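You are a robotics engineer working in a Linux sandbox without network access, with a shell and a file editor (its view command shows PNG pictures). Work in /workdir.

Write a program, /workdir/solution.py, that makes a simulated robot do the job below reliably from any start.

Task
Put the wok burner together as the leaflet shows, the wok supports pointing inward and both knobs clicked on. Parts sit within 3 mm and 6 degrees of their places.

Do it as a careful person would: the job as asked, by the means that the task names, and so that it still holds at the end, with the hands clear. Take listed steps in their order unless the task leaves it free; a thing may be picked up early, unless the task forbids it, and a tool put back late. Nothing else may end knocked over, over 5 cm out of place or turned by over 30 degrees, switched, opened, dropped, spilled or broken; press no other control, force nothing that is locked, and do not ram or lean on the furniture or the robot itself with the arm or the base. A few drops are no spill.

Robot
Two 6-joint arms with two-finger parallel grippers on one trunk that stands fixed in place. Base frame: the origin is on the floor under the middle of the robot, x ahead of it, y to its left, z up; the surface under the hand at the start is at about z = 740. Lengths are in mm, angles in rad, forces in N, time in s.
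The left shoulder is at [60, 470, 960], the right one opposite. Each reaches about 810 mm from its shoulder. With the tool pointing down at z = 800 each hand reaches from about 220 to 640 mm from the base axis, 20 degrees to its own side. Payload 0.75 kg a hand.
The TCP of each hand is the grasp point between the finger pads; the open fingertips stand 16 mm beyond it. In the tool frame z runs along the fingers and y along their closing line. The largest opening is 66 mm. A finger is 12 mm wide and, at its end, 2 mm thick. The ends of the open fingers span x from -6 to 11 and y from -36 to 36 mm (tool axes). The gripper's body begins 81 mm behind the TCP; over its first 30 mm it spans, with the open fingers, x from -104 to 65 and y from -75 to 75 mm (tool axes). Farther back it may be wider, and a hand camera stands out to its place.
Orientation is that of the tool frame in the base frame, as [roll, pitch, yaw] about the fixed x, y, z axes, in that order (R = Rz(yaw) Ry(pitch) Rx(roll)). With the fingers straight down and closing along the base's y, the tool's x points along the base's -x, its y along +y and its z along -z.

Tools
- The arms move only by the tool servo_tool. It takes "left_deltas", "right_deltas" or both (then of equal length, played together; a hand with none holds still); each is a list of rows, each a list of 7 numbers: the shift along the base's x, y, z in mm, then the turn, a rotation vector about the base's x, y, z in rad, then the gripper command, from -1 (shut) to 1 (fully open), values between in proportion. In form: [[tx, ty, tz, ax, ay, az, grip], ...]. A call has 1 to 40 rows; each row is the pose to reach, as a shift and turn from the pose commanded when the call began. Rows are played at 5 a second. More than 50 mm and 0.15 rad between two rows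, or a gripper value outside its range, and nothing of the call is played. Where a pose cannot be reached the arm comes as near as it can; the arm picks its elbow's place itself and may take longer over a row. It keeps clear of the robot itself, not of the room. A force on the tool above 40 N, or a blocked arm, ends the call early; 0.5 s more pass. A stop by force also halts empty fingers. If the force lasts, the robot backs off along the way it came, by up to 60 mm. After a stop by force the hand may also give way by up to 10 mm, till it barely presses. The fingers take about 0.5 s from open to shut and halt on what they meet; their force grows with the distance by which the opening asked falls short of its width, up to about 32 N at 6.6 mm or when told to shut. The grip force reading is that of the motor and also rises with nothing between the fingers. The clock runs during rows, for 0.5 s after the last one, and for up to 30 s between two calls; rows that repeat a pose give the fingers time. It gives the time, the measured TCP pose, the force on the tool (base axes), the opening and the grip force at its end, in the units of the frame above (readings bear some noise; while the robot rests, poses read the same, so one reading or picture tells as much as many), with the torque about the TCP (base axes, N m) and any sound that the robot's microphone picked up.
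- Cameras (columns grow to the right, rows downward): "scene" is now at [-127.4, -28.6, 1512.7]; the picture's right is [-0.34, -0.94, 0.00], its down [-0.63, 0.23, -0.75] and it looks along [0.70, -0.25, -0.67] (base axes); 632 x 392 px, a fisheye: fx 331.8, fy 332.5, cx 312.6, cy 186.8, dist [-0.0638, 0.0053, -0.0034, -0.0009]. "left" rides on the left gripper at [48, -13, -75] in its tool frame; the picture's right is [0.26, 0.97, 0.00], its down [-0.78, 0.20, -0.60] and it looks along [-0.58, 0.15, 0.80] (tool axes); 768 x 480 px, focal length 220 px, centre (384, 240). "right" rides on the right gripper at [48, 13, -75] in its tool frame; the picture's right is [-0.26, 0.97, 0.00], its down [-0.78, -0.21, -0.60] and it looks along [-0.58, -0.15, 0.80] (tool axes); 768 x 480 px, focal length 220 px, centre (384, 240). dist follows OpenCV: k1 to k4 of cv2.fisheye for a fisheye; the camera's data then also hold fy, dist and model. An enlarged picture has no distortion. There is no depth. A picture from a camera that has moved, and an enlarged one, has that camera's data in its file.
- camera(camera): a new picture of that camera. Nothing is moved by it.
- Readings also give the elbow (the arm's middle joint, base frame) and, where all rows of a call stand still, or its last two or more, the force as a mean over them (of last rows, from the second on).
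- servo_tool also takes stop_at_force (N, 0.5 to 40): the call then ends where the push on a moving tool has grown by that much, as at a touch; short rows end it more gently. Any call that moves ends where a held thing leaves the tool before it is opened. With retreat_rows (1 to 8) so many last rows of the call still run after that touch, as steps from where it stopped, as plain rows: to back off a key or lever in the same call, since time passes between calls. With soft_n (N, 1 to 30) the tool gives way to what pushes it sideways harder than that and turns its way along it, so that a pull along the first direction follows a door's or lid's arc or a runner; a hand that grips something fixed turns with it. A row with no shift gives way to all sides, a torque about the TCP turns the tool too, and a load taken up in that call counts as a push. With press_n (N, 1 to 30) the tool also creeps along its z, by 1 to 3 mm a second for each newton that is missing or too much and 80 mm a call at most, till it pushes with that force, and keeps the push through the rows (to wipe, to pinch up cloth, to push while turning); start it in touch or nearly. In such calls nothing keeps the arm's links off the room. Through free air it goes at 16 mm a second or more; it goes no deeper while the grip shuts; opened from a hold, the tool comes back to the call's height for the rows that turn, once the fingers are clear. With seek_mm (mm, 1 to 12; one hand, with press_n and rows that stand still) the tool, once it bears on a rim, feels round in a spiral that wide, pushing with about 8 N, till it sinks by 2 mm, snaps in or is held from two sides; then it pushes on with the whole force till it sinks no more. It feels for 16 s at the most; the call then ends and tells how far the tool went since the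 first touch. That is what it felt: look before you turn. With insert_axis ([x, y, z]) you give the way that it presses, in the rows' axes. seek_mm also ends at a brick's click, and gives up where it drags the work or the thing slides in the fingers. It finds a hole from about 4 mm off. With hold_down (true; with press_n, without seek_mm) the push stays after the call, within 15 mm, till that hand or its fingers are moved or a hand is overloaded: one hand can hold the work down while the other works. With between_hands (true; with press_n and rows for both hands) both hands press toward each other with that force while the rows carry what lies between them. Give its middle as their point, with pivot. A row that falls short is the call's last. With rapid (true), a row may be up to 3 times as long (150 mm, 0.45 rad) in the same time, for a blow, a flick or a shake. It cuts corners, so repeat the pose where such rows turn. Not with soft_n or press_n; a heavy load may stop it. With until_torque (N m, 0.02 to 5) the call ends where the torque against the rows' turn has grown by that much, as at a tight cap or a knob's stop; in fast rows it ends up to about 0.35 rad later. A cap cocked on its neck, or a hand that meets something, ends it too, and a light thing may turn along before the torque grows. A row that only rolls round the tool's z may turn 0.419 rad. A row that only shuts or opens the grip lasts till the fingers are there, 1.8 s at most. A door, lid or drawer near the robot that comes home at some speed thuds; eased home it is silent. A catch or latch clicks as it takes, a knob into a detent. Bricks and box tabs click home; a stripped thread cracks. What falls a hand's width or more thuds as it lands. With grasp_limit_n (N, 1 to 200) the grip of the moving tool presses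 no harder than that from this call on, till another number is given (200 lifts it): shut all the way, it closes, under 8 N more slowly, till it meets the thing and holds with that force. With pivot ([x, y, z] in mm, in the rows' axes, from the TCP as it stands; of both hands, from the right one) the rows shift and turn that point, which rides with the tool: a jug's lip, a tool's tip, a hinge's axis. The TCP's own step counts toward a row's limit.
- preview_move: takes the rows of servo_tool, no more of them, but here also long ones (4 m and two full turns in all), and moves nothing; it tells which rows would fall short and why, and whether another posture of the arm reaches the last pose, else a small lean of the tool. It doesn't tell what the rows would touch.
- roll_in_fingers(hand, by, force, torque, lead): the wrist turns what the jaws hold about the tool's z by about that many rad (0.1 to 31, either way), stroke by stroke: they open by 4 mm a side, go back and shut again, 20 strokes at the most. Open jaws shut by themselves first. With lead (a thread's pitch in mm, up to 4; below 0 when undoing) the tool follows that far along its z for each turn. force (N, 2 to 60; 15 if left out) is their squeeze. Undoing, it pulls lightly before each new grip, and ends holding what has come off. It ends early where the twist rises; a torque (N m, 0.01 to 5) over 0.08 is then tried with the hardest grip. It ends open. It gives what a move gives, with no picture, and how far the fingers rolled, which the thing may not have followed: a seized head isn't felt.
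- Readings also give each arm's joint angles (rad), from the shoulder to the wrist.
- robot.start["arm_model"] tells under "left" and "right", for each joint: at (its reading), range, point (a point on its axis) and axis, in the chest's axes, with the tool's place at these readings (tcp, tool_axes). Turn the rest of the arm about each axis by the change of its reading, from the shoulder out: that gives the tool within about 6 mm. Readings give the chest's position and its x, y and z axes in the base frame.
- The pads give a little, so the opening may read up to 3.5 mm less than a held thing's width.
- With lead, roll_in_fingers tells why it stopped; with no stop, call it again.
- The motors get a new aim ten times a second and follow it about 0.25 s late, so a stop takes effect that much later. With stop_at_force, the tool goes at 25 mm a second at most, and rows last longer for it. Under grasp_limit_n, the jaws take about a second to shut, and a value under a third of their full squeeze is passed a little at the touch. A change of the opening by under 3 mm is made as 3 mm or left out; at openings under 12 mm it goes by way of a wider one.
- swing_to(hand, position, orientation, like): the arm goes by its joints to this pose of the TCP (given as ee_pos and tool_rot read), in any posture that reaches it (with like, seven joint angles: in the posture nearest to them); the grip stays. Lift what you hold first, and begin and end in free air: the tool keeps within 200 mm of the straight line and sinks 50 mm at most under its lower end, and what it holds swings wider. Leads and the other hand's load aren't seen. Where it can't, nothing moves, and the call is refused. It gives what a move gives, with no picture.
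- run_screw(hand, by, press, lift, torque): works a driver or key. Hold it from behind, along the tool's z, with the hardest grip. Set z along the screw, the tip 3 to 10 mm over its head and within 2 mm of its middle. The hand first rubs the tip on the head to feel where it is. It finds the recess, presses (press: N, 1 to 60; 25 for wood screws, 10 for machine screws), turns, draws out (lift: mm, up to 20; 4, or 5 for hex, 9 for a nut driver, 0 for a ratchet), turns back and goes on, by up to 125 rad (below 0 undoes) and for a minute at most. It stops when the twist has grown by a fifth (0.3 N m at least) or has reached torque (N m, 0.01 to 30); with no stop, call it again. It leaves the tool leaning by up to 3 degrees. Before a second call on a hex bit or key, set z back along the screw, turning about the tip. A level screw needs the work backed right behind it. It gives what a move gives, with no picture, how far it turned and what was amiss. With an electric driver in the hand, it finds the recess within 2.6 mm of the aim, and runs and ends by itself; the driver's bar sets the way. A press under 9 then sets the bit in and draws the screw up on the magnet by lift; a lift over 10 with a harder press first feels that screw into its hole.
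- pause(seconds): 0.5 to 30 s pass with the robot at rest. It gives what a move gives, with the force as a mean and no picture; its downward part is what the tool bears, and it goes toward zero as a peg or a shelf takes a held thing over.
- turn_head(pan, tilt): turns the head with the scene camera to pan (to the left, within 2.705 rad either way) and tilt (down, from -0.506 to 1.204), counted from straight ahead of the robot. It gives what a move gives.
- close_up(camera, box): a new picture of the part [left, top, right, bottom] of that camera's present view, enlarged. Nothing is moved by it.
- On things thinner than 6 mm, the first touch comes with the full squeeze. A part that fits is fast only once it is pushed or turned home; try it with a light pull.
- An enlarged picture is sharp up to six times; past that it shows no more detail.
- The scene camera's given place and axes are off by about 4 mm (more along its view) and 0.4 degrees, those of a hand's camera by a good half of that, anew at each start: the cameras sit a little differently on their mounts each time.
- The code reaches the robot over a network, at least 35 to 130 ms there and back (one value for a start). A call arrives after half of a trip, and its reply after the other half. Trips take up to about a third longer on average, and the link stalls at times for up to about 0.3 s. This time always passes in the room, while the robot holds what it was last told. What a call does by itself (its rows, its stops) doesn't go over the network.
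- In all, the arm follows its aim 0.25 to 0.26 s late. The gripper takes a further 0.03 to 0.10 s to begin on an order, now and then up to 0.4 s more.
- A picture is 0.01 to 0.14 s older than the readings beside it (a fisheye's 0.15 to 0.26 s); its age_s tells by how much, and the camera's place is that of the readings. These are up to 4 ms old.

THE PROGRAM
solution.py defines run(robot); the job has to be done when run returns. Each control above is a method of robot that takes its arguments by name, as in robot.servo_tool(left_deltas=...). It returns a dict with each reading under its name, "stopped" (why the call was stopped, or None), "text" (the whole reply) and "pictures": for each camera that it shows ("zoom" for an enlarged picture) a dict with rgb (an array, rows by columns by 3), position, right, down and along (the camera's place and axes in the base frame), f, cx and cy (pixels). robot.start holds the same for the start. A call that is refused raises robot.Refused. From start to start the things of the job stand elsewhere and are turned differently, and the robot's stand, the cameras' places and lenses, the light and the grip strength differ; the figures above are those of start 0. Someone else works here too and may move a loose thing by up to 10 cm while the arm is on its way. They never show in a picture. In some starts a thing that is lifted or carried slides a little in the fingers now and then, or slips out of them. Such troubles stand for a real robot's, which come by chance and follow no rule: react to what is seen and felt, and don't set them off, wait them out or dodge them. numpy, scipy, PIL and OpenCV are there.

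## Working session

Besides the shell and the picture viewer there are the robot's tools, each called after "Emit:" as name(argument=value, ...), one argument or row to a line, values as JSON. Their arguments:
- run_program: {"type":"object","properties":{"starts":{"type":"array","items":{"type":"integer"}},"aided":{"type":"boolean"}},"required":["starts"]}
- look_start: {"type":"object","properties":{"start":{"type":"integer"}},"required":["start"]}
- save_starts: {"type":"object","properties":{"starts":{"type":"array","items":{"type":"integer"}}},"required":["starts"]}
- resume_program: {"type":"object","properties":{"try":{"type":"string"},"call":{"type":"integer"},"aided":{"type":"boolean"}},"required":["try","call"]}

Start 0 reads:
t: 0.0
left_ee_pos: [338.6, 102.7, 1047.5]
left_tool_rot: [3.133, -0.009, 3.14]
left_force: [-0.7, -0.3, -0.6]
left_torque: [-0.03, 0.0, 0.03]
left_finger_gap: 66.0
left_finger_force: 0.1
left_joint angles: [0.922, 0.374, 0.0, 1.098, 0.002, 1.682, 0.918]
left_elbow: [159.9, 339.0, 1218.0]
right_ee_pos: [327.2, -134.6, 1024.6]
right_tool_rot: [-3.131, -0.007, -3.14]
right_force: [0.4, 0.0, 1.1]
right_torque: [-0.02, -0.01, 0.0]
right_finger_gap: 66.0
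right_finger_force: 0.0
right_joint angles: [0.897, 0.248, 0.0, 1.361, 0.0, 1.545, 0.895]
right_elbow: [141.8, -367.2, 1236.1]
chest position: [-0.0, 0.1, 959.9]
chest axes: [[1.0, -0.0002, 0.0], [0.0002, 1.0, 0.0], [0.0, 0.0, 1.0]]
head pan, tilt: [-0.346, 0.73]
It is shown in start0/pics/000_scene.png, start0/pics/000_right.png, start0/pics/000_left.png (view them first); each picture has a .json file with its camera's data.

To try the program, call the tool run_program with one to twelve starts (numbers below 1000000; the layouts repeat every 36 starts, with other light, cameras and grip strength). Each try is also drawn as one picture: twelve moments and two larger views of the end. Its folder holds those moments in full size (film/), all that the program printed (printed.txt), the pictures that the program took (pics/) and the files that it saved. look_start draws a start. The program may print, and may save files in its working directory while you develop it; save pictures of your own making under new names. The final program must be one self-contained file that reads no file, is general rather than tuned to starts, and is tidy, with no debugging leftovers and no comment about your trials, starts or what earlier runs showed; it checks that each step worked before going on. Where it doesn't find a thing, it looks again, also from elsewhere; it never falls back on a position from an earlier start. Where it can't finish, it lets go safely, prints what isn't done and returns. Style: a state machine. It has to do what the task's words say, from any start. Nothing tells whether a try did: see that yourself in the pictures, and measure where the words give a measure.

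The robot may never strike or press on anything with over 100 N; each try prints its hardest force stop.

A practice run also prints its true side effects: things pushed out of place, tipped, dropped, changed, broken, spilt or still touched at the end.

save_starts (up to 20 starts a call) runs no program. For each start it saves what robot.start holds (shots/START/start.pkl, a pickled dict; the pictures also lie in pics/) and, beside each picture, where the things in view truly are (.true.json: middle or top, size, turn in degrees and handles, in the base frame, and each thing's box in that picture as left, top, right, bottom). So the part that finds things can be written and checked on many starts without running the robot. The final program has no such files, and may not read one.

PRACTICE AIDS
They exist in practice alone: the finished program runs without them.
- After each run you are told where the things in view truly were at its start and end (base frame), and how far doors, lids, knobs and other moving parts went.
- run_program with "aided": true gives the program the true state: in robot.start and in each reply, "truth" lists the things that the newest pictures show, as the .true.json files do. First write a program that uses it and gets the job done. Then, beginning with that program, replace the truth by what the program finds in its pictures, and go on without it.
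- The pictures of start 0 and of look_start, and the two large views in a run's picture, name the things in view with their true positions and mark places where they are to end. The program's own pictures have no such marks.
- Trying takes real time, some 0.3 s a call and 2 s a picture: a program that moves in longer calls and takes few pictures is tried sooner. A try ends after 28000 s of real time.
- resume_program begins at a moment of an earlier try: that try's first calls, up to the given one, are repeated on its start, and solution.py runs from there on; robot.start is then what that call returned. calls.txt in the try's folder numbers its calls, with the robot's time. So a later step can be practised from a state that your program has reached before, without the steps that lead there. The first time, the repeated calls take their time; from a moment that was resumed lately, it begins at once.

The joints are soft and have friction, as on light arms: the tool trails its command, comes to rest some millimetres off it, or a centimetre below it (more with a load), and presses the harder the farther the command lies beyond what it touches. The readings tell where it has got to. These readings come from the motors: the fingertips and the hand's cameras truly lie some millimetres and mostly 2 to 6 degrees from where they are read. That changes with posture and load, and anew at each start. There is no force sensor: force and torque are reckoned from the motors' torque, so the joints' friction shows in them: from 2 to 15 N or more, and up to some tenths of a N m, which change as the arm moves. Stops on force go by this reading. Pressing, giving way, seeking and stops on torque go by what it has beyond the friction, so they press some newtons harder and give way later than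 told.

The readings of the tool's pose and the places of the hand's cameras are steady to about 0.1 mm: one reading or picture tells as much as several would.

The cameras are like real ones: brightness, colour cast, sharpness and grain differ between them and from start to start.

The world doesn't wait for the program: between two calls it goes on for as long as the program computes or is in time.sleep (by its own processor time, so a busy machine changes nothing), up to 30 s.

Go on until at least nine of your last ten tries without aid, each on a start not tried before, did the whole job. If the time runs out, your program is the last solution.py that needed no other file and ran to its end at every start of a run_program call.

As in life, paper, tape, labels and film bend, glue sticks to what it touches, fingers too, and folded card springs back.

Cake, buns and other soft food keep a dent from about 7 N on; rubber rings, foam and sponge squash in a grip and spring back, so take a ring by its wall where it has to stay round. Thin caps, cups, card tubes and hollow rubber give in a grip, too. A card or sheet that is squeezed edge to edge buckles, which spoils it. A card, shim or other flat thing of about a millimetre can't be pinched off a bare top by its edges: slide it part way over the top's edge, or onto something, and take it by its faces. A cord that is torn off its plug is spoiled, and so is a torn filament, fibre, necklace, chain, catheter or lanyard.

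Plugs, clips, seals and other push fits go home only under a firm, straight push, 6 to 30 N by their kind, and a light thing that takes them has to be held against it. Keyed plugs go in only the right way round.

```bash
cd /workdir; ls -laR . | head -50; cat start0/pics/*.json; nproc; free -g; python3 -c "import cv2, scipy, numpy; print(cv2.__version__, scipy.__version__, numpy.__version__)"; pip list 2>/dev/null
```

```text
.:
total 16
drwxr-xr-x  4 agent agent 4096 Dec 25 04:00 .
drwxr-xr-x 22 root  root  4096 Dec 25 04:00 ..
drwxr-xr-x  2 agent agent 4096 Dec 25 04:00 pics
drwxr-xr-x  3 agent agent 4096 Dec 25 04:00 start0

./pics:
total 8
drwxr-xr-x 2 agent agent 4096 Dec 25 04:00 .
drwxr-xr-x 4 agent agent 4096 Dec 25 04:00 ..

./start0:
total 12
drwxr-xr-x 3 agent agent 4096 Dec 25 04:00 .
drwxr-xr-x 4 agent agent 4096 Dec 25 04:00 ..
drwxr-xr-x 2 agent agent 4096 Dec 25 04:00 pics

./start0/pics:
total 1396
drwxr-xr-x 2 agent agent   4096 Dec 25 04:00 .
drwxr-xr-x 3 agent agent   4096 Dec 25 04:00 ..
-rw-r--r-- 1 agent agent    193 Jan  1  1970 000_left.json
-rw-r--r-- 1 agent agent 479875 Jan  1  1970 000_left.png
-rw-r--r-- 1 agent agent    198 Jan  1  1970 000_right.json
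-rw-r--r-- 1 agent agent 562761 Jan  1  1970 000_right.png
-rw-r--r-- 1 agent agent    274 Jan  1  1970 000_scene.json
-rw-r--r-- 1 agent agent 357375 Jan  1  1970 000_scene.png
{"position": [292.0, 89.7, 1122.6], "right": [-0.2536, 0.9672, 0.0103], "down": [0.7815, 0.1987, 0.5914], "along": [0.57, 0.1581, -0.8063], "f": 220.0, "cx": 384.0, "cy": 240.0, "age_s": 0.038}{"position": [280.0, -122.2, 1100.2], "right": [0.2549, 0.9669, -0.0123], "down": [0.7804, -0.1982, 0.593], "along": [0.5709, -0.1608, -0.8051], "f": 220.0, "cx": 384.0, "cy": 240.0, "age_s": 0.031}{"position": [-127.4, -28.6, 1512.7], "right": [-0.3383, -0.941, 0.0], "down": [-0.6277, 0.2256, -0.7451], "along": [0.7011, -0.2521, -0.667], "f": 331.8, "cx": 312.6, "cy": 186.8, "fy": 332.5, "dist": [-0.0638, 0.0053, -0.0034, -0.0009], "model": "fisheye", "age_s": 0.153}2
               total        used        free      shared  buff/cache   available
Mem:               3           0           3           0           0           3
Swap:              0           0           0
4.12.0 1.16.1 2.3.5
```

View /workdir/start0/pics/000_scene.png

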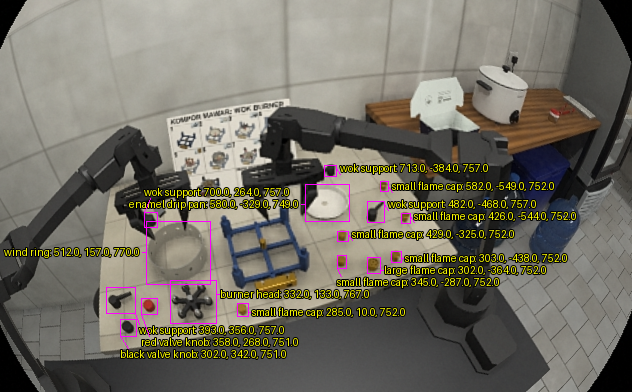

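View /workdir/start0/pics/000_right.png

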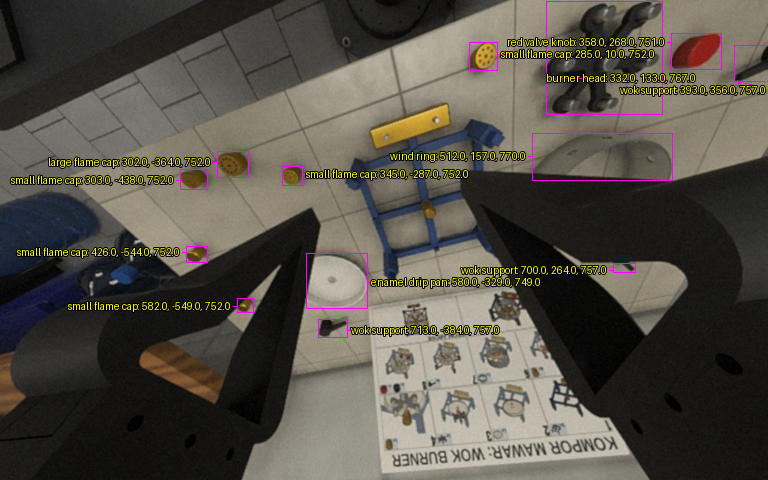

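View /workdir/start0/pics/000_left.png

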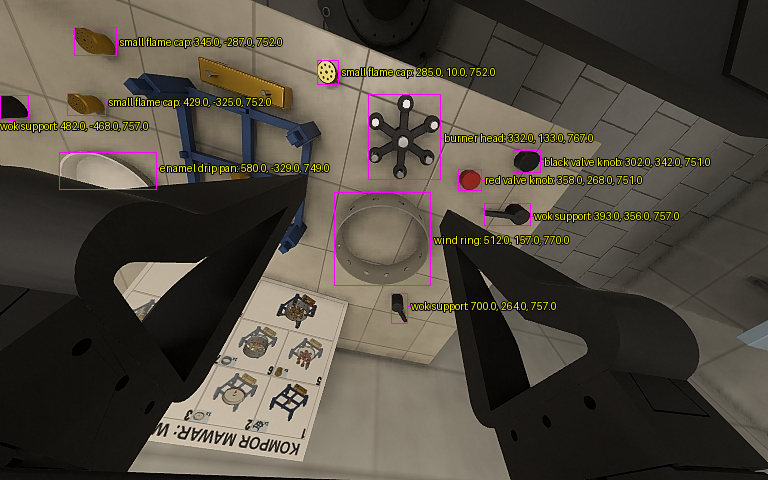

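Emit:
save_starts(
  starts=[0,1,2,3,4,5,6,7,8,9,10,11,12,13,14,15,16,17,18,19],
)

```text
shots/0: start.pkl, pics/000_scene.true.json, pics/000_right.true.json, pics/000_left.true.json
shots/1: start.pkl, pics/000_scene.true.json, pics/000_right.true.json, pics/000_left.true.json
shots/2: start.pkl, pics/000_scene.true.json, pics/000_right.true.json, pics/000_left.true.json
shots/3: start.pkl, pics/000_scene.true.json, pics/000_right.true.json, pics/000_left.true.json
shots/4: start.pkl, pics/000_scene.true.json, pics/000_right.true.json, pics/000_left.true.json
shots/5: start.pkl, pics/000_scene.true.json, pics/000_right.true.json, pics/000_left.true.json
shots/6: start.pkl, pics/000_scene.true.json, pics/000_right.true.json, pics/000_left.true.json
shots/7: start.pkl, pics/000_scene.true.json, pics/000_right.true.json, pics/000_left.true.json
shots/8: start.pkl, pics/000_scene.true.json, pics/000_right.true.json, pics/000_left.true.json
shots/9: start.pkl, pics/000_scene.true.json, pics/000_right.true.json, pics/000_left.true.json
shots/10: start.pkl, pics/000_scene.true.json, pics/000_right.true.json, pics/000_left.true.json
shots/11: start.pkl, pics/000_scene.true.json, pics/000_right.true.json, pics/000_left.true.json
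shots/12: start.pkl, pics/000_scene.true.json, pics/000_right.true.json, pics/000_left.true.json
shots/13: start.pkl, pics/000_scene.true.json, pics/000_right.true.json, pics/000_left.true.json
shots/14: start.pkl, pics/000_scene.true.json, pics/000_right.true.json, pics/000_left.true.json
shots/15: start.pkl, pics/000_scene.true.json, pics/000_right.true.json, pics/000_left.true.json
shots/16: start.pkl, pics/000_scene.true.json, pics/000_right.true.json, pics/000_left.true.json
shots/17: start.pkl, pics/000_scene.true.json, pics/000_right.true.json, pics/000_left.true.json
shots/18: start.pkl, pics/000_scene.true.json, pics/000_right.true.json, pics/000_left.true.json
shots/19: start.pkl, pics/000_scene.true.json, pics/000_right.true.json, pics/000_left.true.json
```

```bash
cd /workdir; ls -R shots | head -30; cat shots/0/pics/*scene*.true.json; python3 -c "
import pickle
d=pickle.load(open('shots/0/start.pkl','rb'))
for k,v in d.items():
    if k!='pictures': print(k,v)
print(d['pictures'].keys(), d['pictures']['scene'].keys())
"
```

```text
shots:
0
1
10
11
12
13
14
15
16
17
18
19
2
3
4
5
6
7
8
9

shots/0:
pics
start.pkl

shots/0/pics:
000_left.json
000_left.png
000_left.true.json
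{"time_s": 0.0, "things": [{"name": "enamel drip pan", "centre": [580.0, -329.0, 749.0], "size": [156.0, 156.0, 18.0], "yaw": -90.0, "tilt": 0, "foot_top_z": [740.0, 758.0], "box": [305, 184, 349, 221]}, {"name": "burner head", "centre": [332.0, 133.0, 767.0], "size": [114.0, 102.0, 55.0], "yaw": 15.0, "tilt": 0, "foot_top_z": [740.0, 795.0], "box": [170, 280, 216, 323]}, {"name": "small flame cap", "centre": [426.0, -544.0, 752.0], "size": [26.0, 26.0, 25.0], "yaw": -106.0, "tilt": 0, "foot_top_z": [740.0, 765.0], "box": [401, 213, 410, 223]}, {"name": "small flame cap", "centre": [303.0, -438.0, 752.0], "size": [26.0, 26.0, 25.0], "yaw": 82.0, "tilt": 0, "foot_top_z": [740.0, 765.0], "box": [391, 251, 401, 262]}, {"name": "small flame cap", "centre": [429.0, -325.0, 752.0], "size": [26.0, 26.0, 25.0], "yaw": 56.0, "tilt": 0, "foot_top_z": [740.0, 765.0], "box": [337, 231, 348, 241]}, {"name": "small flame cap", "centre": [345.0, -287.0, 752.0], "size": [26.0, 26.0, 25.0], "yaw": 47.0, "tilt": 0, "foot_top_z": [740.0, 765.0], "box": [337, 255, 346, 268]}, {"name": "small flame cap", "centre": [285.0, 10.0, 752.0], "size": [26.0, 26.0, 25.0], "yaw": 23.0, "tilt": 0, "foot_top_z": [740.0, 765.0], "box": [237, 303, 248, 316]}, {"name": "small flame cap", "centre": [582.0, -549.0, 752.0], "size": [26.0, 26.0, 25.0], "yaw": -107.0, "tilt": 0, "foot_top_z": [740.0, 765.0], "box": [380, 181, 388, 191]}, {"name": "large flame cap", "centre": [302.0, -364.0, 752.0], "size": [34.0, 34.0, 25.0], "yaw": -17.0, "tilt": 0, "foot_top_z": [740.0, 765.0], "box": [367, 257, 380, 273]}, {"name": "wind ring", "centre": [512.0, 157.0, 770.0], "size": [174.0, 174.0, 60.0], "yaw": 174.0, "tilt": 0, "foot_top_z": [740.0, 800.0], "box": [146, 221, 210, 284]}, {"name": "wok support", "centre": [482.0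, -468.0, 757.0], "size": [79.0, 30.0, 34.0], "yaw": 119.0, "tilt": 0, "foot_top_z": [740.0, 774.0], "box": [367, 201, 384, 222]}, {"name": "wok support", "centre": [713.0, -384.0, 757.0], "size": [79.0, 30.0, 34.0], "yaw": -79.0, "tilt": 0, "foot_top_z": [740.0, 774.0], "box": [324, 165, 336, 176]}, {"name": "wok support", "centre": [700.0, 264.0, 757.0], "size": [79.0, 30.0, 34.0], "yaw": -141.0, "tilt": 0, "foot_top_z": [740.0, 774.0], "box": [144, 212, 157, 227]}, {"name": "wok support", "centre": [393.0, 356.0, 757.0], "size": [79.0, 30.0, 34.0], "yaw": 103.0, "tilt": 0, "foot_top_z": [740.0, 774.0], "box": [106, 287, 135, 313]}, {"name": "red valve knob", "centre": [358.0, 268.0, 751.0], "size": [32.0, 32.0, 22.0], "yaw": -78.0, "tilt": 0, "foot_top_z": [740.0, 762.0], "box": [141, 298, 157, 314]}, {"name": "black valve knob", "centre": [302.0, 342.0, 751.0], "size": [32.0, 32.0, 22.0], "yaw": -91.0, "tilt": 0, "foot_top_z": [740.0, 762.0], "box": [120, 319, 136, 336]}]}stopped None
text t: 0.0
left_ee_pos: [338.6, 102.7, 1047.5]
left_tool_rot: [3.133, -0.009, 3.14]
left_force: [-0.7, -0.3, -0.6]
left_torque: [-0.03, 0.0, 0.03]
left_finger_gap: 66.0
left_finger_force: 0.1
left_joint angles: [0.922, 0.374, 0.0, 1.098, 0.002, 1.682, 0.918]
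left_elbow: [159.9, 339.0, 1218.0]
right_ee_pos: [327.2, -134.6, 1024.6]
right_tool_rot: [-3.131, -0.007, -3.14]
right_force: [0.4, 0.0, 1.1]
right_torque: [-0.02, -0.01, 0.0]
right_finger_gap: 66.0
right_finger_force: 0.0
right_joint angles: [0.897, 0.248, 0.0, 1.361, 0.0, 1.545, 0.895]
right_elbow: [141.8, -367.2, 1236.1]
chest position: [-0.0, 0.1, 959.9]
chest axes: [[1.0, -0.0002, 0.0], [0.0002, 1.0, 0.0], [0.0, 0.0, 1.0]]
head pan, tilt: [-0.346, 0.73]
t 0.0
left_ee_pos [338.6, 102.7, 1047.5]
left_tool_rot [3.133, -0.009, 3.14]
left_force [-0.7, -0.3, -0.6]
left_torque [-0.03, 0.0, 0.03]
left_finger_gap 66.0
left_finger_force 0.1
left_joint angles [0.922, 0.374, 0.0, 1.098, 0.002, 1.682, 0.918]
left_elbow [159.9, 339.0, 1218.0]
right_ee_pos [327.2, -134.6, 1024.6]
right_tool_rot [-3.131, -0.007, -3.14]
right_force [0.4, 0.0, 1.1]
right_torque [-0.02, -0.01, 0.0]
right_finger_gap 66.0
right_finger_force 0.0
right_joint angles [0.897, 0.248, 0.0, 1.361, 0.0, 1.545, 0.895]
right_elbow [141.8, -367.2, 1236.1]
chest position [-0.0, 0.1, 959.9]
chest axes [[1.0, -0.0002, 0.0], [0.0002, 1.0, 0.0], [0.0, 0.0, 1.0]]
head pan, tilt [-0.346, 0.73]
arm_model {'left': {'at': [0.92136, 0.37367, 0.0, 1.09816, 0.00175, 1.6825, 0.91857], 'range': [[-3.05433, 3.05433], [-1.81514, 1.22173], [0.0, 0.0], [0.03491, 3.10669], [-3.05433, 3.05433], [-1.8326, 2.19911], [-3.05433, 3.05433]], 'point': [[60.0, 470.0, -48.1], [60.0, 470.0, 0.0], [60.0, 470.0, 0.0], [159.7, 338.6, 257.6], [280.1, 180.1, 277.3], [340.3, 100.9, 287.2], [339.3, 101.8, 182.5]], 'axis': [[0.0, 0.0, -1.0], [0.7964, 0.6047, 0.0], [0.0, 0.0, 0.0], [0.7964, 0.6047, 0.0], [-0.6018, 0.7925, -0.0989], [0.7965, 0.6046, -0.0018], [0.0091, -0.009, 0.9999]], 'slides': [False, False, False, False, False, False, False], 'tcp': [338.5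, 102.7, 87.5], 'tool_axes': [[-1.0, 0.0021, 0.0083], [0.0021, 1.0, 0.009], [-0.0083, 0.009, -0.9999]]}, 'right': {'at': [0.8978, 0.24801, 0.0, 1.36223, 0.0, 1.54374, 0.89588], 'range': [[-3.05433, 3.05433], [-1.81514, 1.22173], [0.0, 0.0], [0.03491, 3.10669], [-3.05433, 3.05433], [-1.8326, 2.19911], [-3.05433, 3.05433]], 'point': [[60.0, -470.0, -48.0], [60.0, -470.0, 0.0], [60.0, -470.0, 0.0], [141.9, -367.3, 276.2], [266.4, -211.0, 268.3], [328.7, -132.8, 264.4], [327.9, -133.9, 159.6]], 'axis': [[0.0, 0.0, 1.0], [-0.782, 0.6233, 0.0], [0.0, 0.0, 0.0], [-0.782, 0.6233, 0.0], [0.6228, 0.7814, -0.0394], [-0.782, 0.6233, 0.0], [-0.0077, -0.0097, -0.9999]], 'slides': [False, False, False, False, False, False, False], 'tcp': [327.3, -134.8, 64.6], 'tool_axes': [[-1.0, -0.0012, 0.0069], [-0.0012, 1.0, -0.0097], [-0.0069, -0.0097, -0.9999]]}}
dict_keys(['scene', 'right', 'left']) dict_keys(['position', 'right', 'down', 'along', 'f', 'cx', 'cy', 'fy', 'dist', 'model', 'age_s', 'rgb'])
```

```bash
cd /workdir; cat > solution.py <<'EOF'
import numpy as np
from PIL import Image
def run(robot):
    print(dir(robot))
    r = robot.servo_tool(left_deltas=[[0,30*i,0,0,0,0,1] for i in range(1,9)], right_deltas=[[0,-30*i,0,0,0,0,1] for i in range(1,9)])
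    print(r.keys()); print(r['text']); print(r['pictures'].keys())
    r = robot.camera(camera="scene")
    print(r.keys()); print(r['text'])
    r = robot.close_up(camera="scene", box=[160,90,310,210])
    print(r['text'], {k:v for k,v in r['pictures']['zoom'].items() if k!='rgb'}, r['pictures']['zoom']['rgb'].shape)
    for b in ([165,95,245,160],[230,95,310,160],[165,145,245,210],[230,145,310,210],[210,200,320,300],[130,210,240,330],[290,150,420,280],[95,270,175,345]):
        r = robot.close_up(camera="scene", box=b)
EOF
```

```text
(no output)
```

Emit:
run_program(
  starts=[0],
  aided=true,
)

```text
start 0: the program ran to its end; ended at 4 s after 11 calls; force stops 0; side effects: none; picture: runs/002_start0/film.png
truly, at the start (base frame, mm): enamel drip pan middle [580.0, -329.0, 749.0], turned -90.0 degrees; burner head middle [332.0, 133.0, 767.0], turned 15.0 degrees; small flame cap middle [426.0, -544.0, 752.0], turned -106.0 degrees; small flame cap middle [303.0, -438.0, 752.0], turned 82.0 degrees; small flame cap middle [429.0, -325.0, 752.0], turned 56.0 degrees; small flame cap middle [345.0, -287.0, 752.0], turned 47.0 degrees; small flame cap middle [285.0, 10.0, 752.0], turned 23.0 degrees; small flame cap middle [582.0, -549.0, 752.0], turned -107.0 degrees; large flame cap middle [302.0, -364.0, 752.0], turned -17.0 degrees; wind ring middle [512.0, 157.0, 770.0], turned 174.0 degrees; wok support middle [482.0, -468.0, 757.0], turned 119.0 degrees; wok support middle [713.0, -384.0, 757.0], turned -79.0 degrees; wok support middle [700.0, 264.0, 757.0], turned -141.0 degrees; wok support middle [393.0, 356.0, 757.0], turned 103.0 degrees; red valve knob middle [358.0, 268.0, 751.0], turned -78.0 degrees; black valve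 knob middle [302.0, 342.0, 751.0], turned -91.0 degrees
truly, at the end (base frame, mm): enamel drip pan middle [580.0, -329.0, 749.0], turned -90.0 degrees; burner head middle [332.0, 133.0, 767.0], turned 15.0 degrees; small flame cap middle [426.0, -544.0, 752.0], turned -106.0 degrees; small flame cap middle [303.0, -438.0, 752.0], turned 82.0 degrees; small flame cap middle [429.0, -325.0, 752.0], turned 56.0 degrees; small flame cap middle [345.0, -287.0, 752.0], turned 47.0 degrees; small flame cap middle [285.0, 10.0, 752.0], turned 23.0 degrees; small flame cap middle [582.0, -549.0, 752.0], turned -107.0 degrees; large flame cap middle [302.0, -364.0, 752.0], turned -17.0 degrees; wind ring middle [512.0, 157.0, 770.0], turned 174.0 degrees; wok support middle [482.0, -468.0, 757.0], turned 119.0 degrees; wok support middle [713.0, -384.0, 757.0], turned -79.0 degrees; wok support middle [700.0, 264.0, 757.0], turned -141.0 degrees; wok support middle [393.0, 356.0, 757.0], turned 103.0 degrees; red valve knob middle [358.0, 268.0, 751.0], turned -78.0 degrees; black valve knob middle [302.0, 342.0, 751.0], turned -91.0 degrees
['Refused', '__class__', '__delattr__', '__dict__', '__dir__', '__doc__', '__eq__', '__firstlineno__', '__format__', '__ge__', '__getattr__', '__getattribute__', '__getstate__', '__gt__', '__hash__', '__init__', '__init_subclass__', '__le__', '__lt__', '__module__', '__ne__', '__new__', '__reduce__', '__reduce_ex__', '__repr__', '__setattr__', '__sizeof__', '__static_attributes__', '__str__', '__subclasshook__', '__weakref__', '_answer', '_n', 'start']
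dict_keys(['stopped', 'text', 't', 'left_ee_pos', 'left_tool_rot', 'left_force', 'left_torque', 'left_finger_gap', 'left_finger_force', 'left_joint angles', 'left_elbow', 'right_ee_pos', 'right_tool_rot', 'right_force', 'right_torque', 'right_finger_gap', 'right_finger_force', 'right_joint angles', 'right_elbow', "left joints allow a turn about the tool's z of", "right joints allow a turn about the tool's z of", 'chest position', 'chest axes', 'head pan, tilt', 'truth', 'pictures'])
t: 2.2
left_ee_pos: [339.5, 339.8, 1048.7]
left_tool_rot: [3.131, -0.022, 3.14]
left_force: [11.8, -6.1, 6.4]
left_torque: [0.24, 0.31, 0.03]
left_finger_gap: 66.0
left_finger_force: 0.0
left_joint angles: [0.436, -0.15, 0.0, 1.778, 0.0, 1.539, 0.435]
left_elbow: [72.9, 464.1, 1266.2]
right_ee_pos: [329.7, -371.4, 1025.3]
right_tool_rot: [-3.138, -0.016, -3.14]
right_force: [12.0, 4.0, 4.1]
right_torque: [0.08, 0.06, -0.03]
right_finger_gap: 66.0
right_finger_force: 0.1
right_joint angles: [0.349, -0.218, 0.0, 1.925, 0.002, 1.452, 0.346]
right_elbow: [53.9, -471.8, 1266.1]
left joints allow a turn about the tool's z of: [3.491, -2.618]
right joints allow a turn about the tool's z of: [2.618, -3.316]
chest position: [-0.0, 0.1, 959.9]
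chest axes: [[1.0, 0.0, 0.0], [0.0, 1.0, 0.0], [0.0, 0.0, 1.0]]
head pan, tilt: [-0.346, 0.73]
dict_keys([])
dict_keys(['stopped', 'text', 'taken', 'truth', 'pictures'])
taken
3.69 times; it has an f, cx and cy of its own {'position': array([-127.4,  -28.6, 1512.7]), 'right': array([-0.3381, -0.9411,  0.    ]), 'down': array([-0.6277,  0.2255, -0.7451]), 'along': array([ 0.7012, -0.2519, -0.667 ]), 'f': 1225.8, 'cx': 641.7, 'cy': 472.2, 'age_s': 0.184} (632, 632, 3)
```

```bash
cd /workdir; ls -R runs/002_start0 | head -80; cat runs/002_start0/calls.txt
```

```text
runs/002_start0:
calls.txt
film
film.png
pics
printed.txt
solution.py

runs/002_start0/film:
00_0s.png
01_0s.png
02_0s.png
03_2s.png
04_2s.png
05_2s.png
06_2s.png
07_2s.png
08_2s.png
09_4s.png
10_4s.png
11_4s.png

runs/002_start0/pics:
000_left.json
000_left.png
000_right.json
000_right.png
000_scene.json
000_scene.png
002_scene.json
002_scene.png
003_zoom.json
003_zoom.png
004_zoom.json
004_zoom.png
005_zoom.json
005_zoom.png
006_zoom.json
006_zoom.png
007_zoom.json
007_zoom.png
008_zoom.json
008_zoom.png
009_zoom.json
009_zoom.png
010_zoom.json
010_zoom.png
011_zoom.json
011_zoom.png
1 2.2 s servo_tool
2 2.3 s camera
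3 2.5 s close_up
4 2.6 s close_up
5 2.7 s close_up
6 2.9 s close_up
7 3.0 s close_up
8 3.2 s close_up
9 3.3 s close_up
10 3.5 s close_up
11 3.6 s close_up
```

View /workdir/runs/002_start0/film.png

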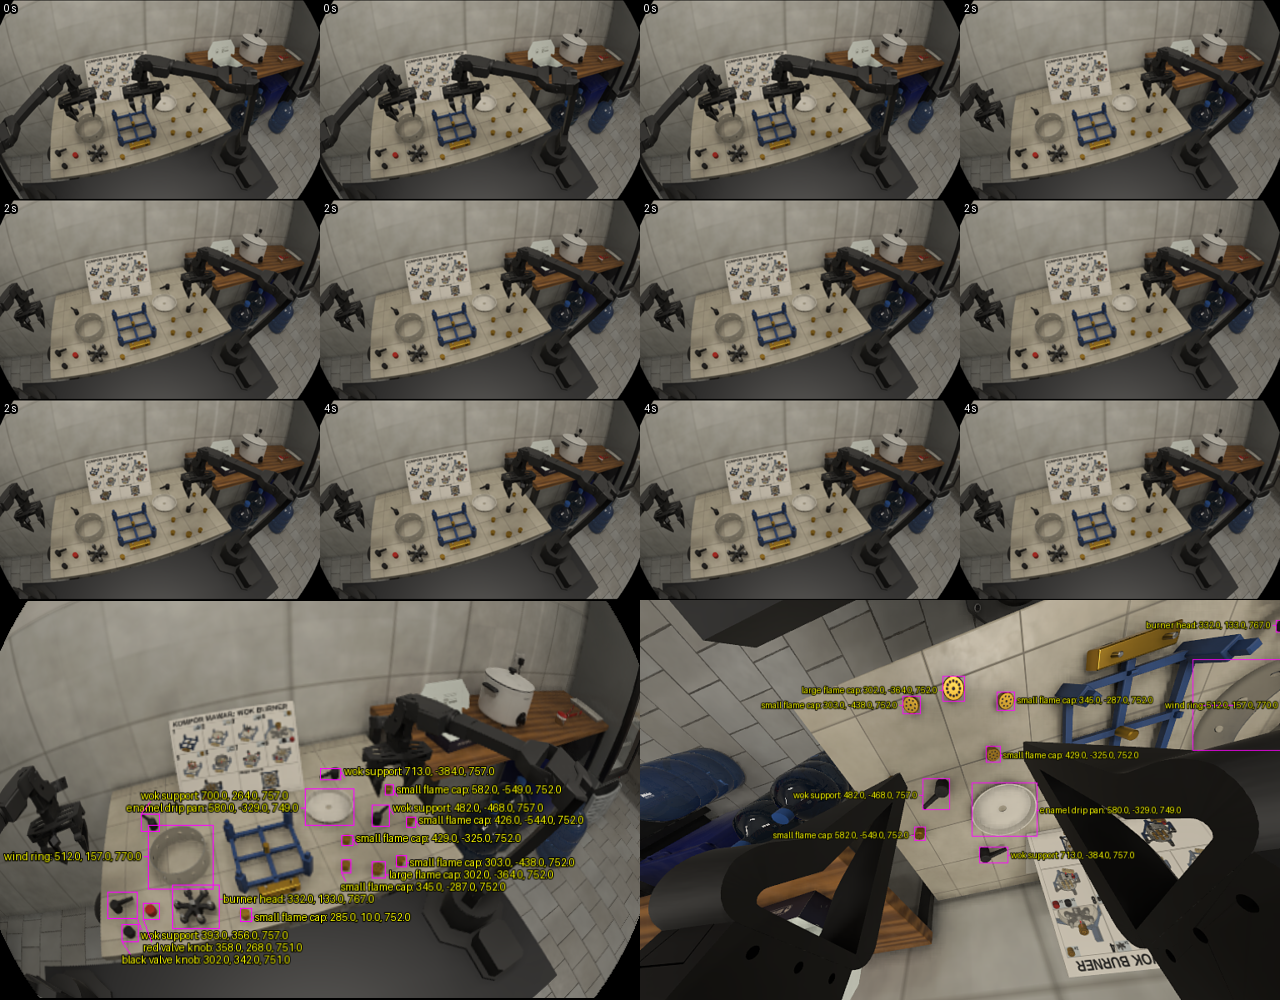

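```bash
cd /workdir; mkdir -p v; cat > mont.py <<'EOF'
import sys, cv2, numpy as np
def mont(files, out, cols=2, w=None, label=True):
    ims=[cv2.imread(f) if isinstance(f,str) else f for f in files]
    if w: ims=[cv2.resize(i,(w,int(i.shape[0]*w/i.shape[1])),interpolation=cv2.INTER_AREA if w<i.shape[1] else cv2.INTER_CUBIC) for i in ims]
    H=max(i.shape[0] for i in ims); W=max(i.shape[1] for i in ims)
    rows=(len(ims)+cols-1)//cols
    o=np.zeros((rows*H,cols*W,3),np.uint8)
    for k,i in enumerate(ims):
        y,x=k//cols*H,k%cols*W
        o[y:y+i.shape[0],x:x+i.shape[1]]=i
        if label and isinstance(files[k],str):
            cv2.putText(o,'/'.join(files[k].split('/')[-3:]).replace('/pics','').replace('.png',''),(x+3,y+14),0,0.45,(0,255,255),1)
    cv2.imwrite(out,o)
if __name__=='__main__':
    mont(sys.argv[4:],sys.argv[1],int(sys.argv[2]),int(sys.argv[3]) or None)
EOF
python3 mont.py v/a.png 2 0 runs/002_start0/pics/00[4-7]_zoom.png; python3 mont.py v/b.png 2 0 runs/002_start0/pics/00[89]_zoom.png runs/002_start0/pics/01*_zoom.png
```

```text
(no output)
```

View /workdir/v/a.png

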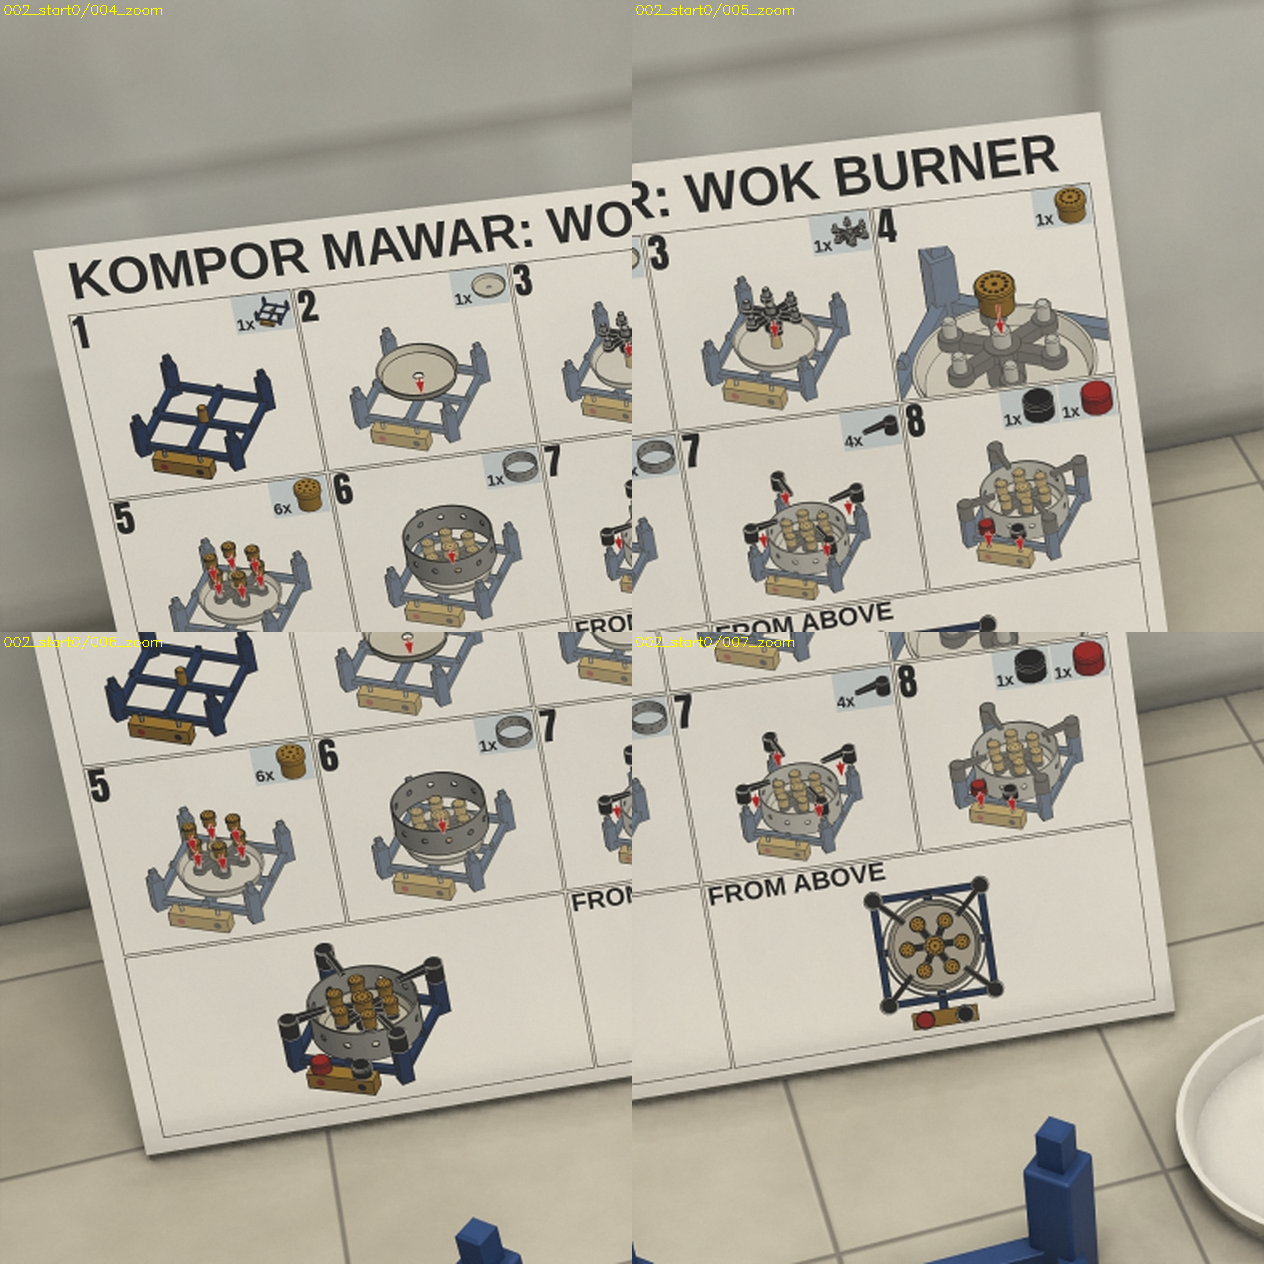

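View /workdir/v/b.png

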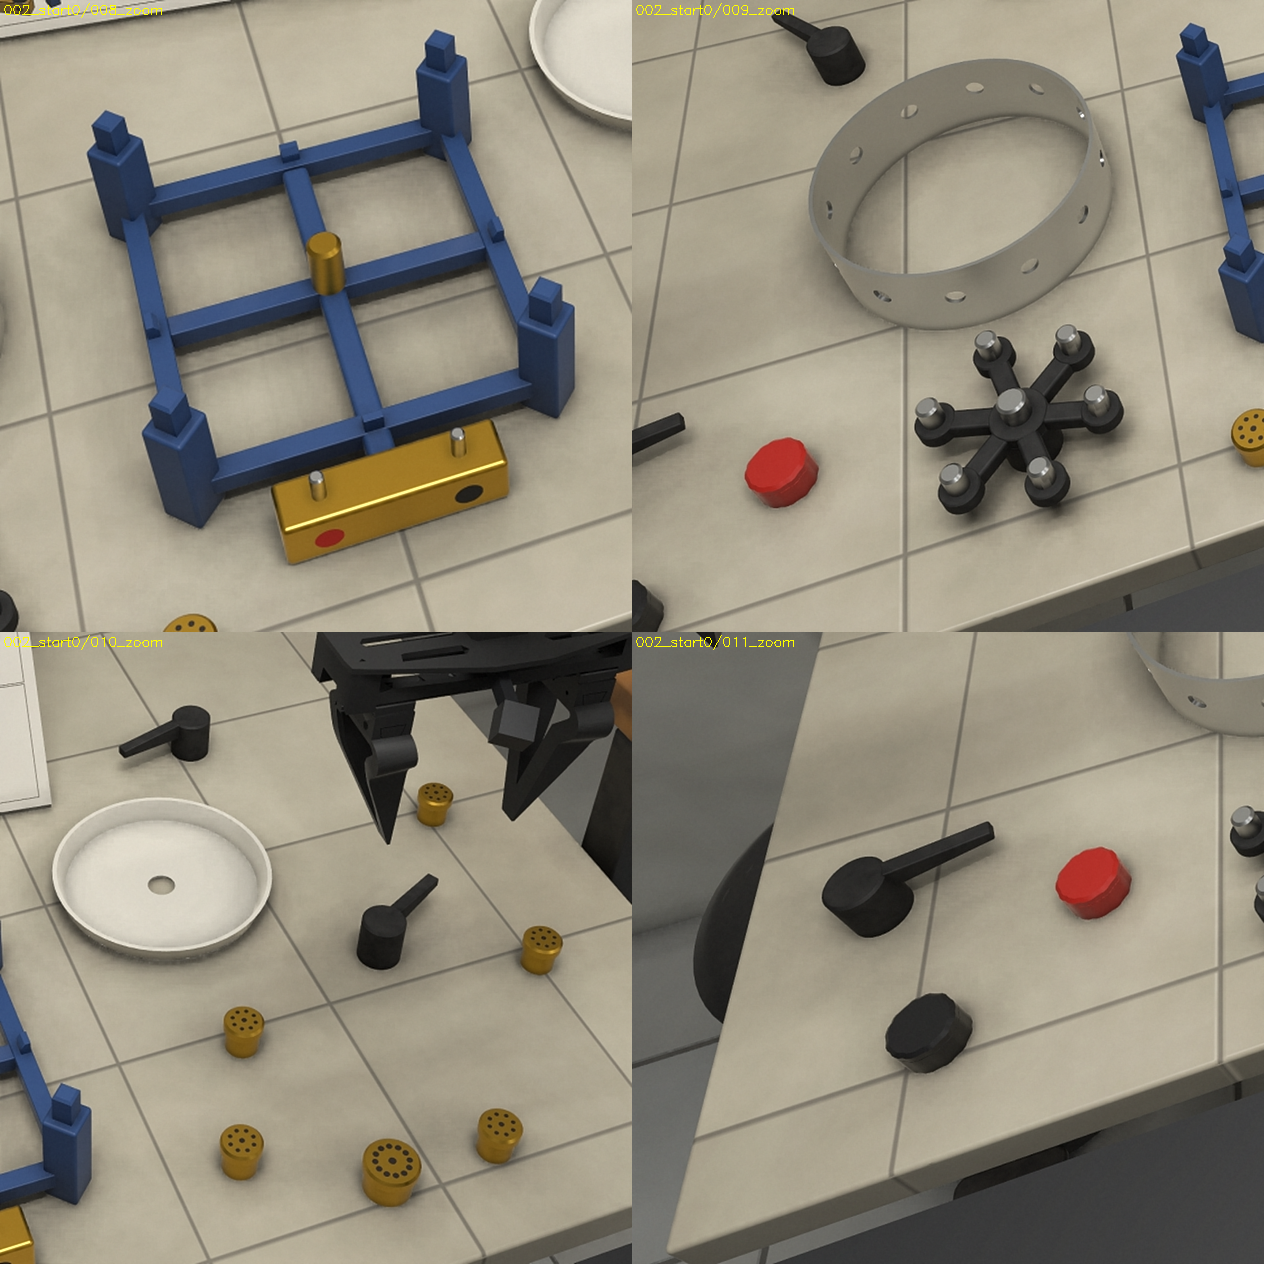

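```bash
cd /workdir; python3 - <<'EOF'
import pickle, cv2, json, numpy as np
from mont import mont
ims=[]
for s in range(20):
    d=pickle.load(open(f'shots/{s}/start.pkl','rb'))
    p=d['pictures']['scene']
    im=p['rgb'][:,:,::-1].copy(); cv2.putText(im,str(s),(5,20),0,0.7,(0,255,255),2)
    ims.append(im)
    print(s,np.round(p['position']),p['f'],p['rgb'].shape,p.get('model'),d['head pan, tilt'],d['left_ee_pos'],d['right_ee_pos'],d['chest position'], d['pictures']['left']['f'], d['pictures']['left']['rgb'].shape, d['arm_model']['left']['point'][1], d['arm_model']['right']['point'][1])
mont(ims[:9],'v/a.png',3); mont(ims[9:20],'v/b.png',3)
EOF
```

```text
0 [-127.  -29. 1513.] 331.8 (392, 632, 3) fisheye [-0.346, 0.73] [338.6, 102.7, 1047.5] [327.2, -134.6, 1024.6] [-0.0, 0.1, 959.9] 220.0 (480, 768, 3) [60.0, 470.0, 0.0] [60.0, -470.0, 0.0]
1 [-131.  -14. 1500.] 331.8 (392, 632, 3) fisheye [-0.187, 0.888] [353.0, 28.3, 967.7] [378.4, -327.0, 1016.7] [0.2, -0.0, 960.1] 220.0 (480, 768, 3) [60.0, 470.0, 0.0] [60.0, -470.0, 0.0]
2 [-149.  -26. 1485.] 331.8 (392, 632, 3) fisheye [-0.412, 1.101] [348.1, 64.9, 1023.1] [367.2, -280.8, 1071.1] [0.1, -0.3, 959.9] 220.0 (480, 768, 3) [60.0, 470.0, 0.0] [60.0, -470.0, 0.0]
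3 [-152.   13. 1479.] 331.8 (392, 632, 3) fisheye [0.229, 1.201] [277.3, 86.0, 1080.9] [384.5, -163.9, 970.0] [0.0, -0.0, 960.0] 220.0 (480, 768, 3) [60.0, 470.0, 0.0] [60.0, -470.0, 0.0]
4 [-151.    0. 1479.] 331.8 (392, 632, 3) fisheye [0.005, 1.201] [271.1, 103.3, 1060.0] [315.1, -162.0, 1052.9] [-0.1, -0.1, 960.1] 220.0 (480, 768, 3) [60.0, 470.0, 0.0] [60.0, -470.0, 0.0]
5 [-118.   20. 1518.] 331.8 (392, 632, 3) fisheye [0.215, 0.641] [352.4, 34.7, 1007.8] [436.2, -414.4, 1030.5] [-0.2, 0.1, 960.1] 220.0 (480, 768, 3) [60.0, 470.0, 0.0] [60.0, -470.0, 0.0]
6 [-116.    4. 1528.] 331.8 (392, 632, 3) fisheye [0.045, 0.557] [324.5, 142.7, 1032.3] [262.2, -123.9, 1086.6] [-0.2, 0.1, 960.1] 220.0 (480, 768, 3) [60.0, 470.0, 0.0] [60.0, -470.0, 0.0]
7 [-137.  -30. 1499.] 331.8 (392, 632, 3) fisheye [-0.412, 0.904] [264.4, 119.1, 1090.0] [361.3, -210.8, 1018.0] [-0.1, 0.1, 960.0] 220.0 (480, 768, 3) [60.0, 470.0, 0.0] [60.0, -470.0, 0.0]
8 [-122.  -18. 1517.] 331.8 (392, 632, 3) fisheye [-0.204, 0.681] [409.8, 261.8, 1027.1] [343.6, -84.2, 1012.6] [0.1, -0.1, 960.0] 220.0 (480, 768, 3) [60.0, 470.0, 0.0] [60.0, -470.0, 0.0]
9 [-126.    8. 1508.] 331.8 (392, 632, 3) fisheye [0.093, 0.792] [350.2, 229.5, 1064.9] [346.4, -72.5, 1011.8] [-0.0, -0.1, 960.0] 220.0 (480, 768, 3) [60.0, 470.0, 0.0] [60.0, -470.0, 0.0]
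10 [-130.  -16. 1502.] 331.8 (392, 632, 3) fisheye [-0.201, 0.866] [340.7, 97.8, 1038.5] [423.0, -306.4, 1008.2] [-0.1, -0.2, 959.9] 220.0 (480, 768, 3) [60.0, 470.0, 0.0] [60.0, -470.0, 0.0]
11 [-139.  -29. 1496.] 331.8 (392, 632, 3) fisheye [-0.407, 0.948] [366.4, 202.2, 1031.9] [328.4, -131.9, 1018.0] [-0.1, 0.1, 960.0] 220.0 (480, 768, 3) [60.0, 470.0, 0.0] [60.0, -470.0, 0.0]
12 [-128.  -21. 1508.] 331.8 (392, 632, 3) fisheye [-0.262, 0.794] [365.5, 203.3, 994.1] [316.0, -159.6, 1036.9] [0.2, -0.0, 960.1] 220.0 (480, 768, 3) [60.0, 470.0, 0.0] [60.0, -470.0, 0.0]
13 [-131.  -10. 1499.] 331.8 (392, 632, 3) fisheye [-0.131, 0.899] [343.6, 87.0, 1044.7] [340.6, -243.6, 1091.3] [0.0, 0.2, 960.0] 220.0 (480, 768, 3) [60.0, 470.0, 0.0] [60.0, -470.0, 0.0]
14 [-132.  -22. 1502.] 331.8 (392, 632, 3) fisheye [-0.29, 0.862] [375.2, 184.0, 993.3] [274.6, -93.7, 1078.9] [-0.0, 0.1, 960.1] 220.0 (480, 768, 3) [60.0, 470.0, 0.0] [60.0, -470.0, 0.0]
15 [-133.  -24. 1498.] 331.8 (392, 632, 3) fisheye [-0.318, 0.888] [281.9, 69.4, 1059.7] [349.9, -228.9, 1062.1] [-0.1, 0.1, 960.0] 220.0 (480, 768, 3) [60.0, 470.0, 0.0] [60.0, -470.0, 0.0]
16 [-125.   10. 1509.] 331.8 (392, 632, 3) fisheye [0.124, 0.775] [322.3, 146.0, 1027.0] [319.4, -152.9, 1016.8] [-0.0, -0.0, 960.1] 220.0 (480, 768, 3) [60.0, 470.0, 0.0] [60.0, -470.0, 0.0]
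17 [-131.  -27. 1506.] 331.8 (392, 632, 3) fisheye [-0.342, 0.812] [286.9, 41.6, 1048.5] [340.3, -285.3, 1044.9] [0.0, 0.1, 959.8] 220.0 (480, 768, 3) [60.0, 470.0, 0.0] [60.0, -470.0, 0.0]
18 [-139.  -44. 1506.] 331.8 (392, 632, 3) fisheye [-0.576, 0.806] [273.4, 98.3, 1071.6] [362.6, -270.5, 1099.3] [0.1, -0.0, 960.0] 220.0 (480, 768, 3) [60.0, 470.0, 0.0] [60.0, -470.0, 0.0]
19 [-124.  -20. 1513.] 331.8 (392, 632, 3) fisheye [-0.239, 0.724] [347.2, 233.6, 1062.8] [337.6, -104.9, 1015.8] [0.2, -0.1, 960.1] 220.0 (480, 768, 3) [60.0, 470.0, 0.0] [60.0, -470.0, 0.0]
```

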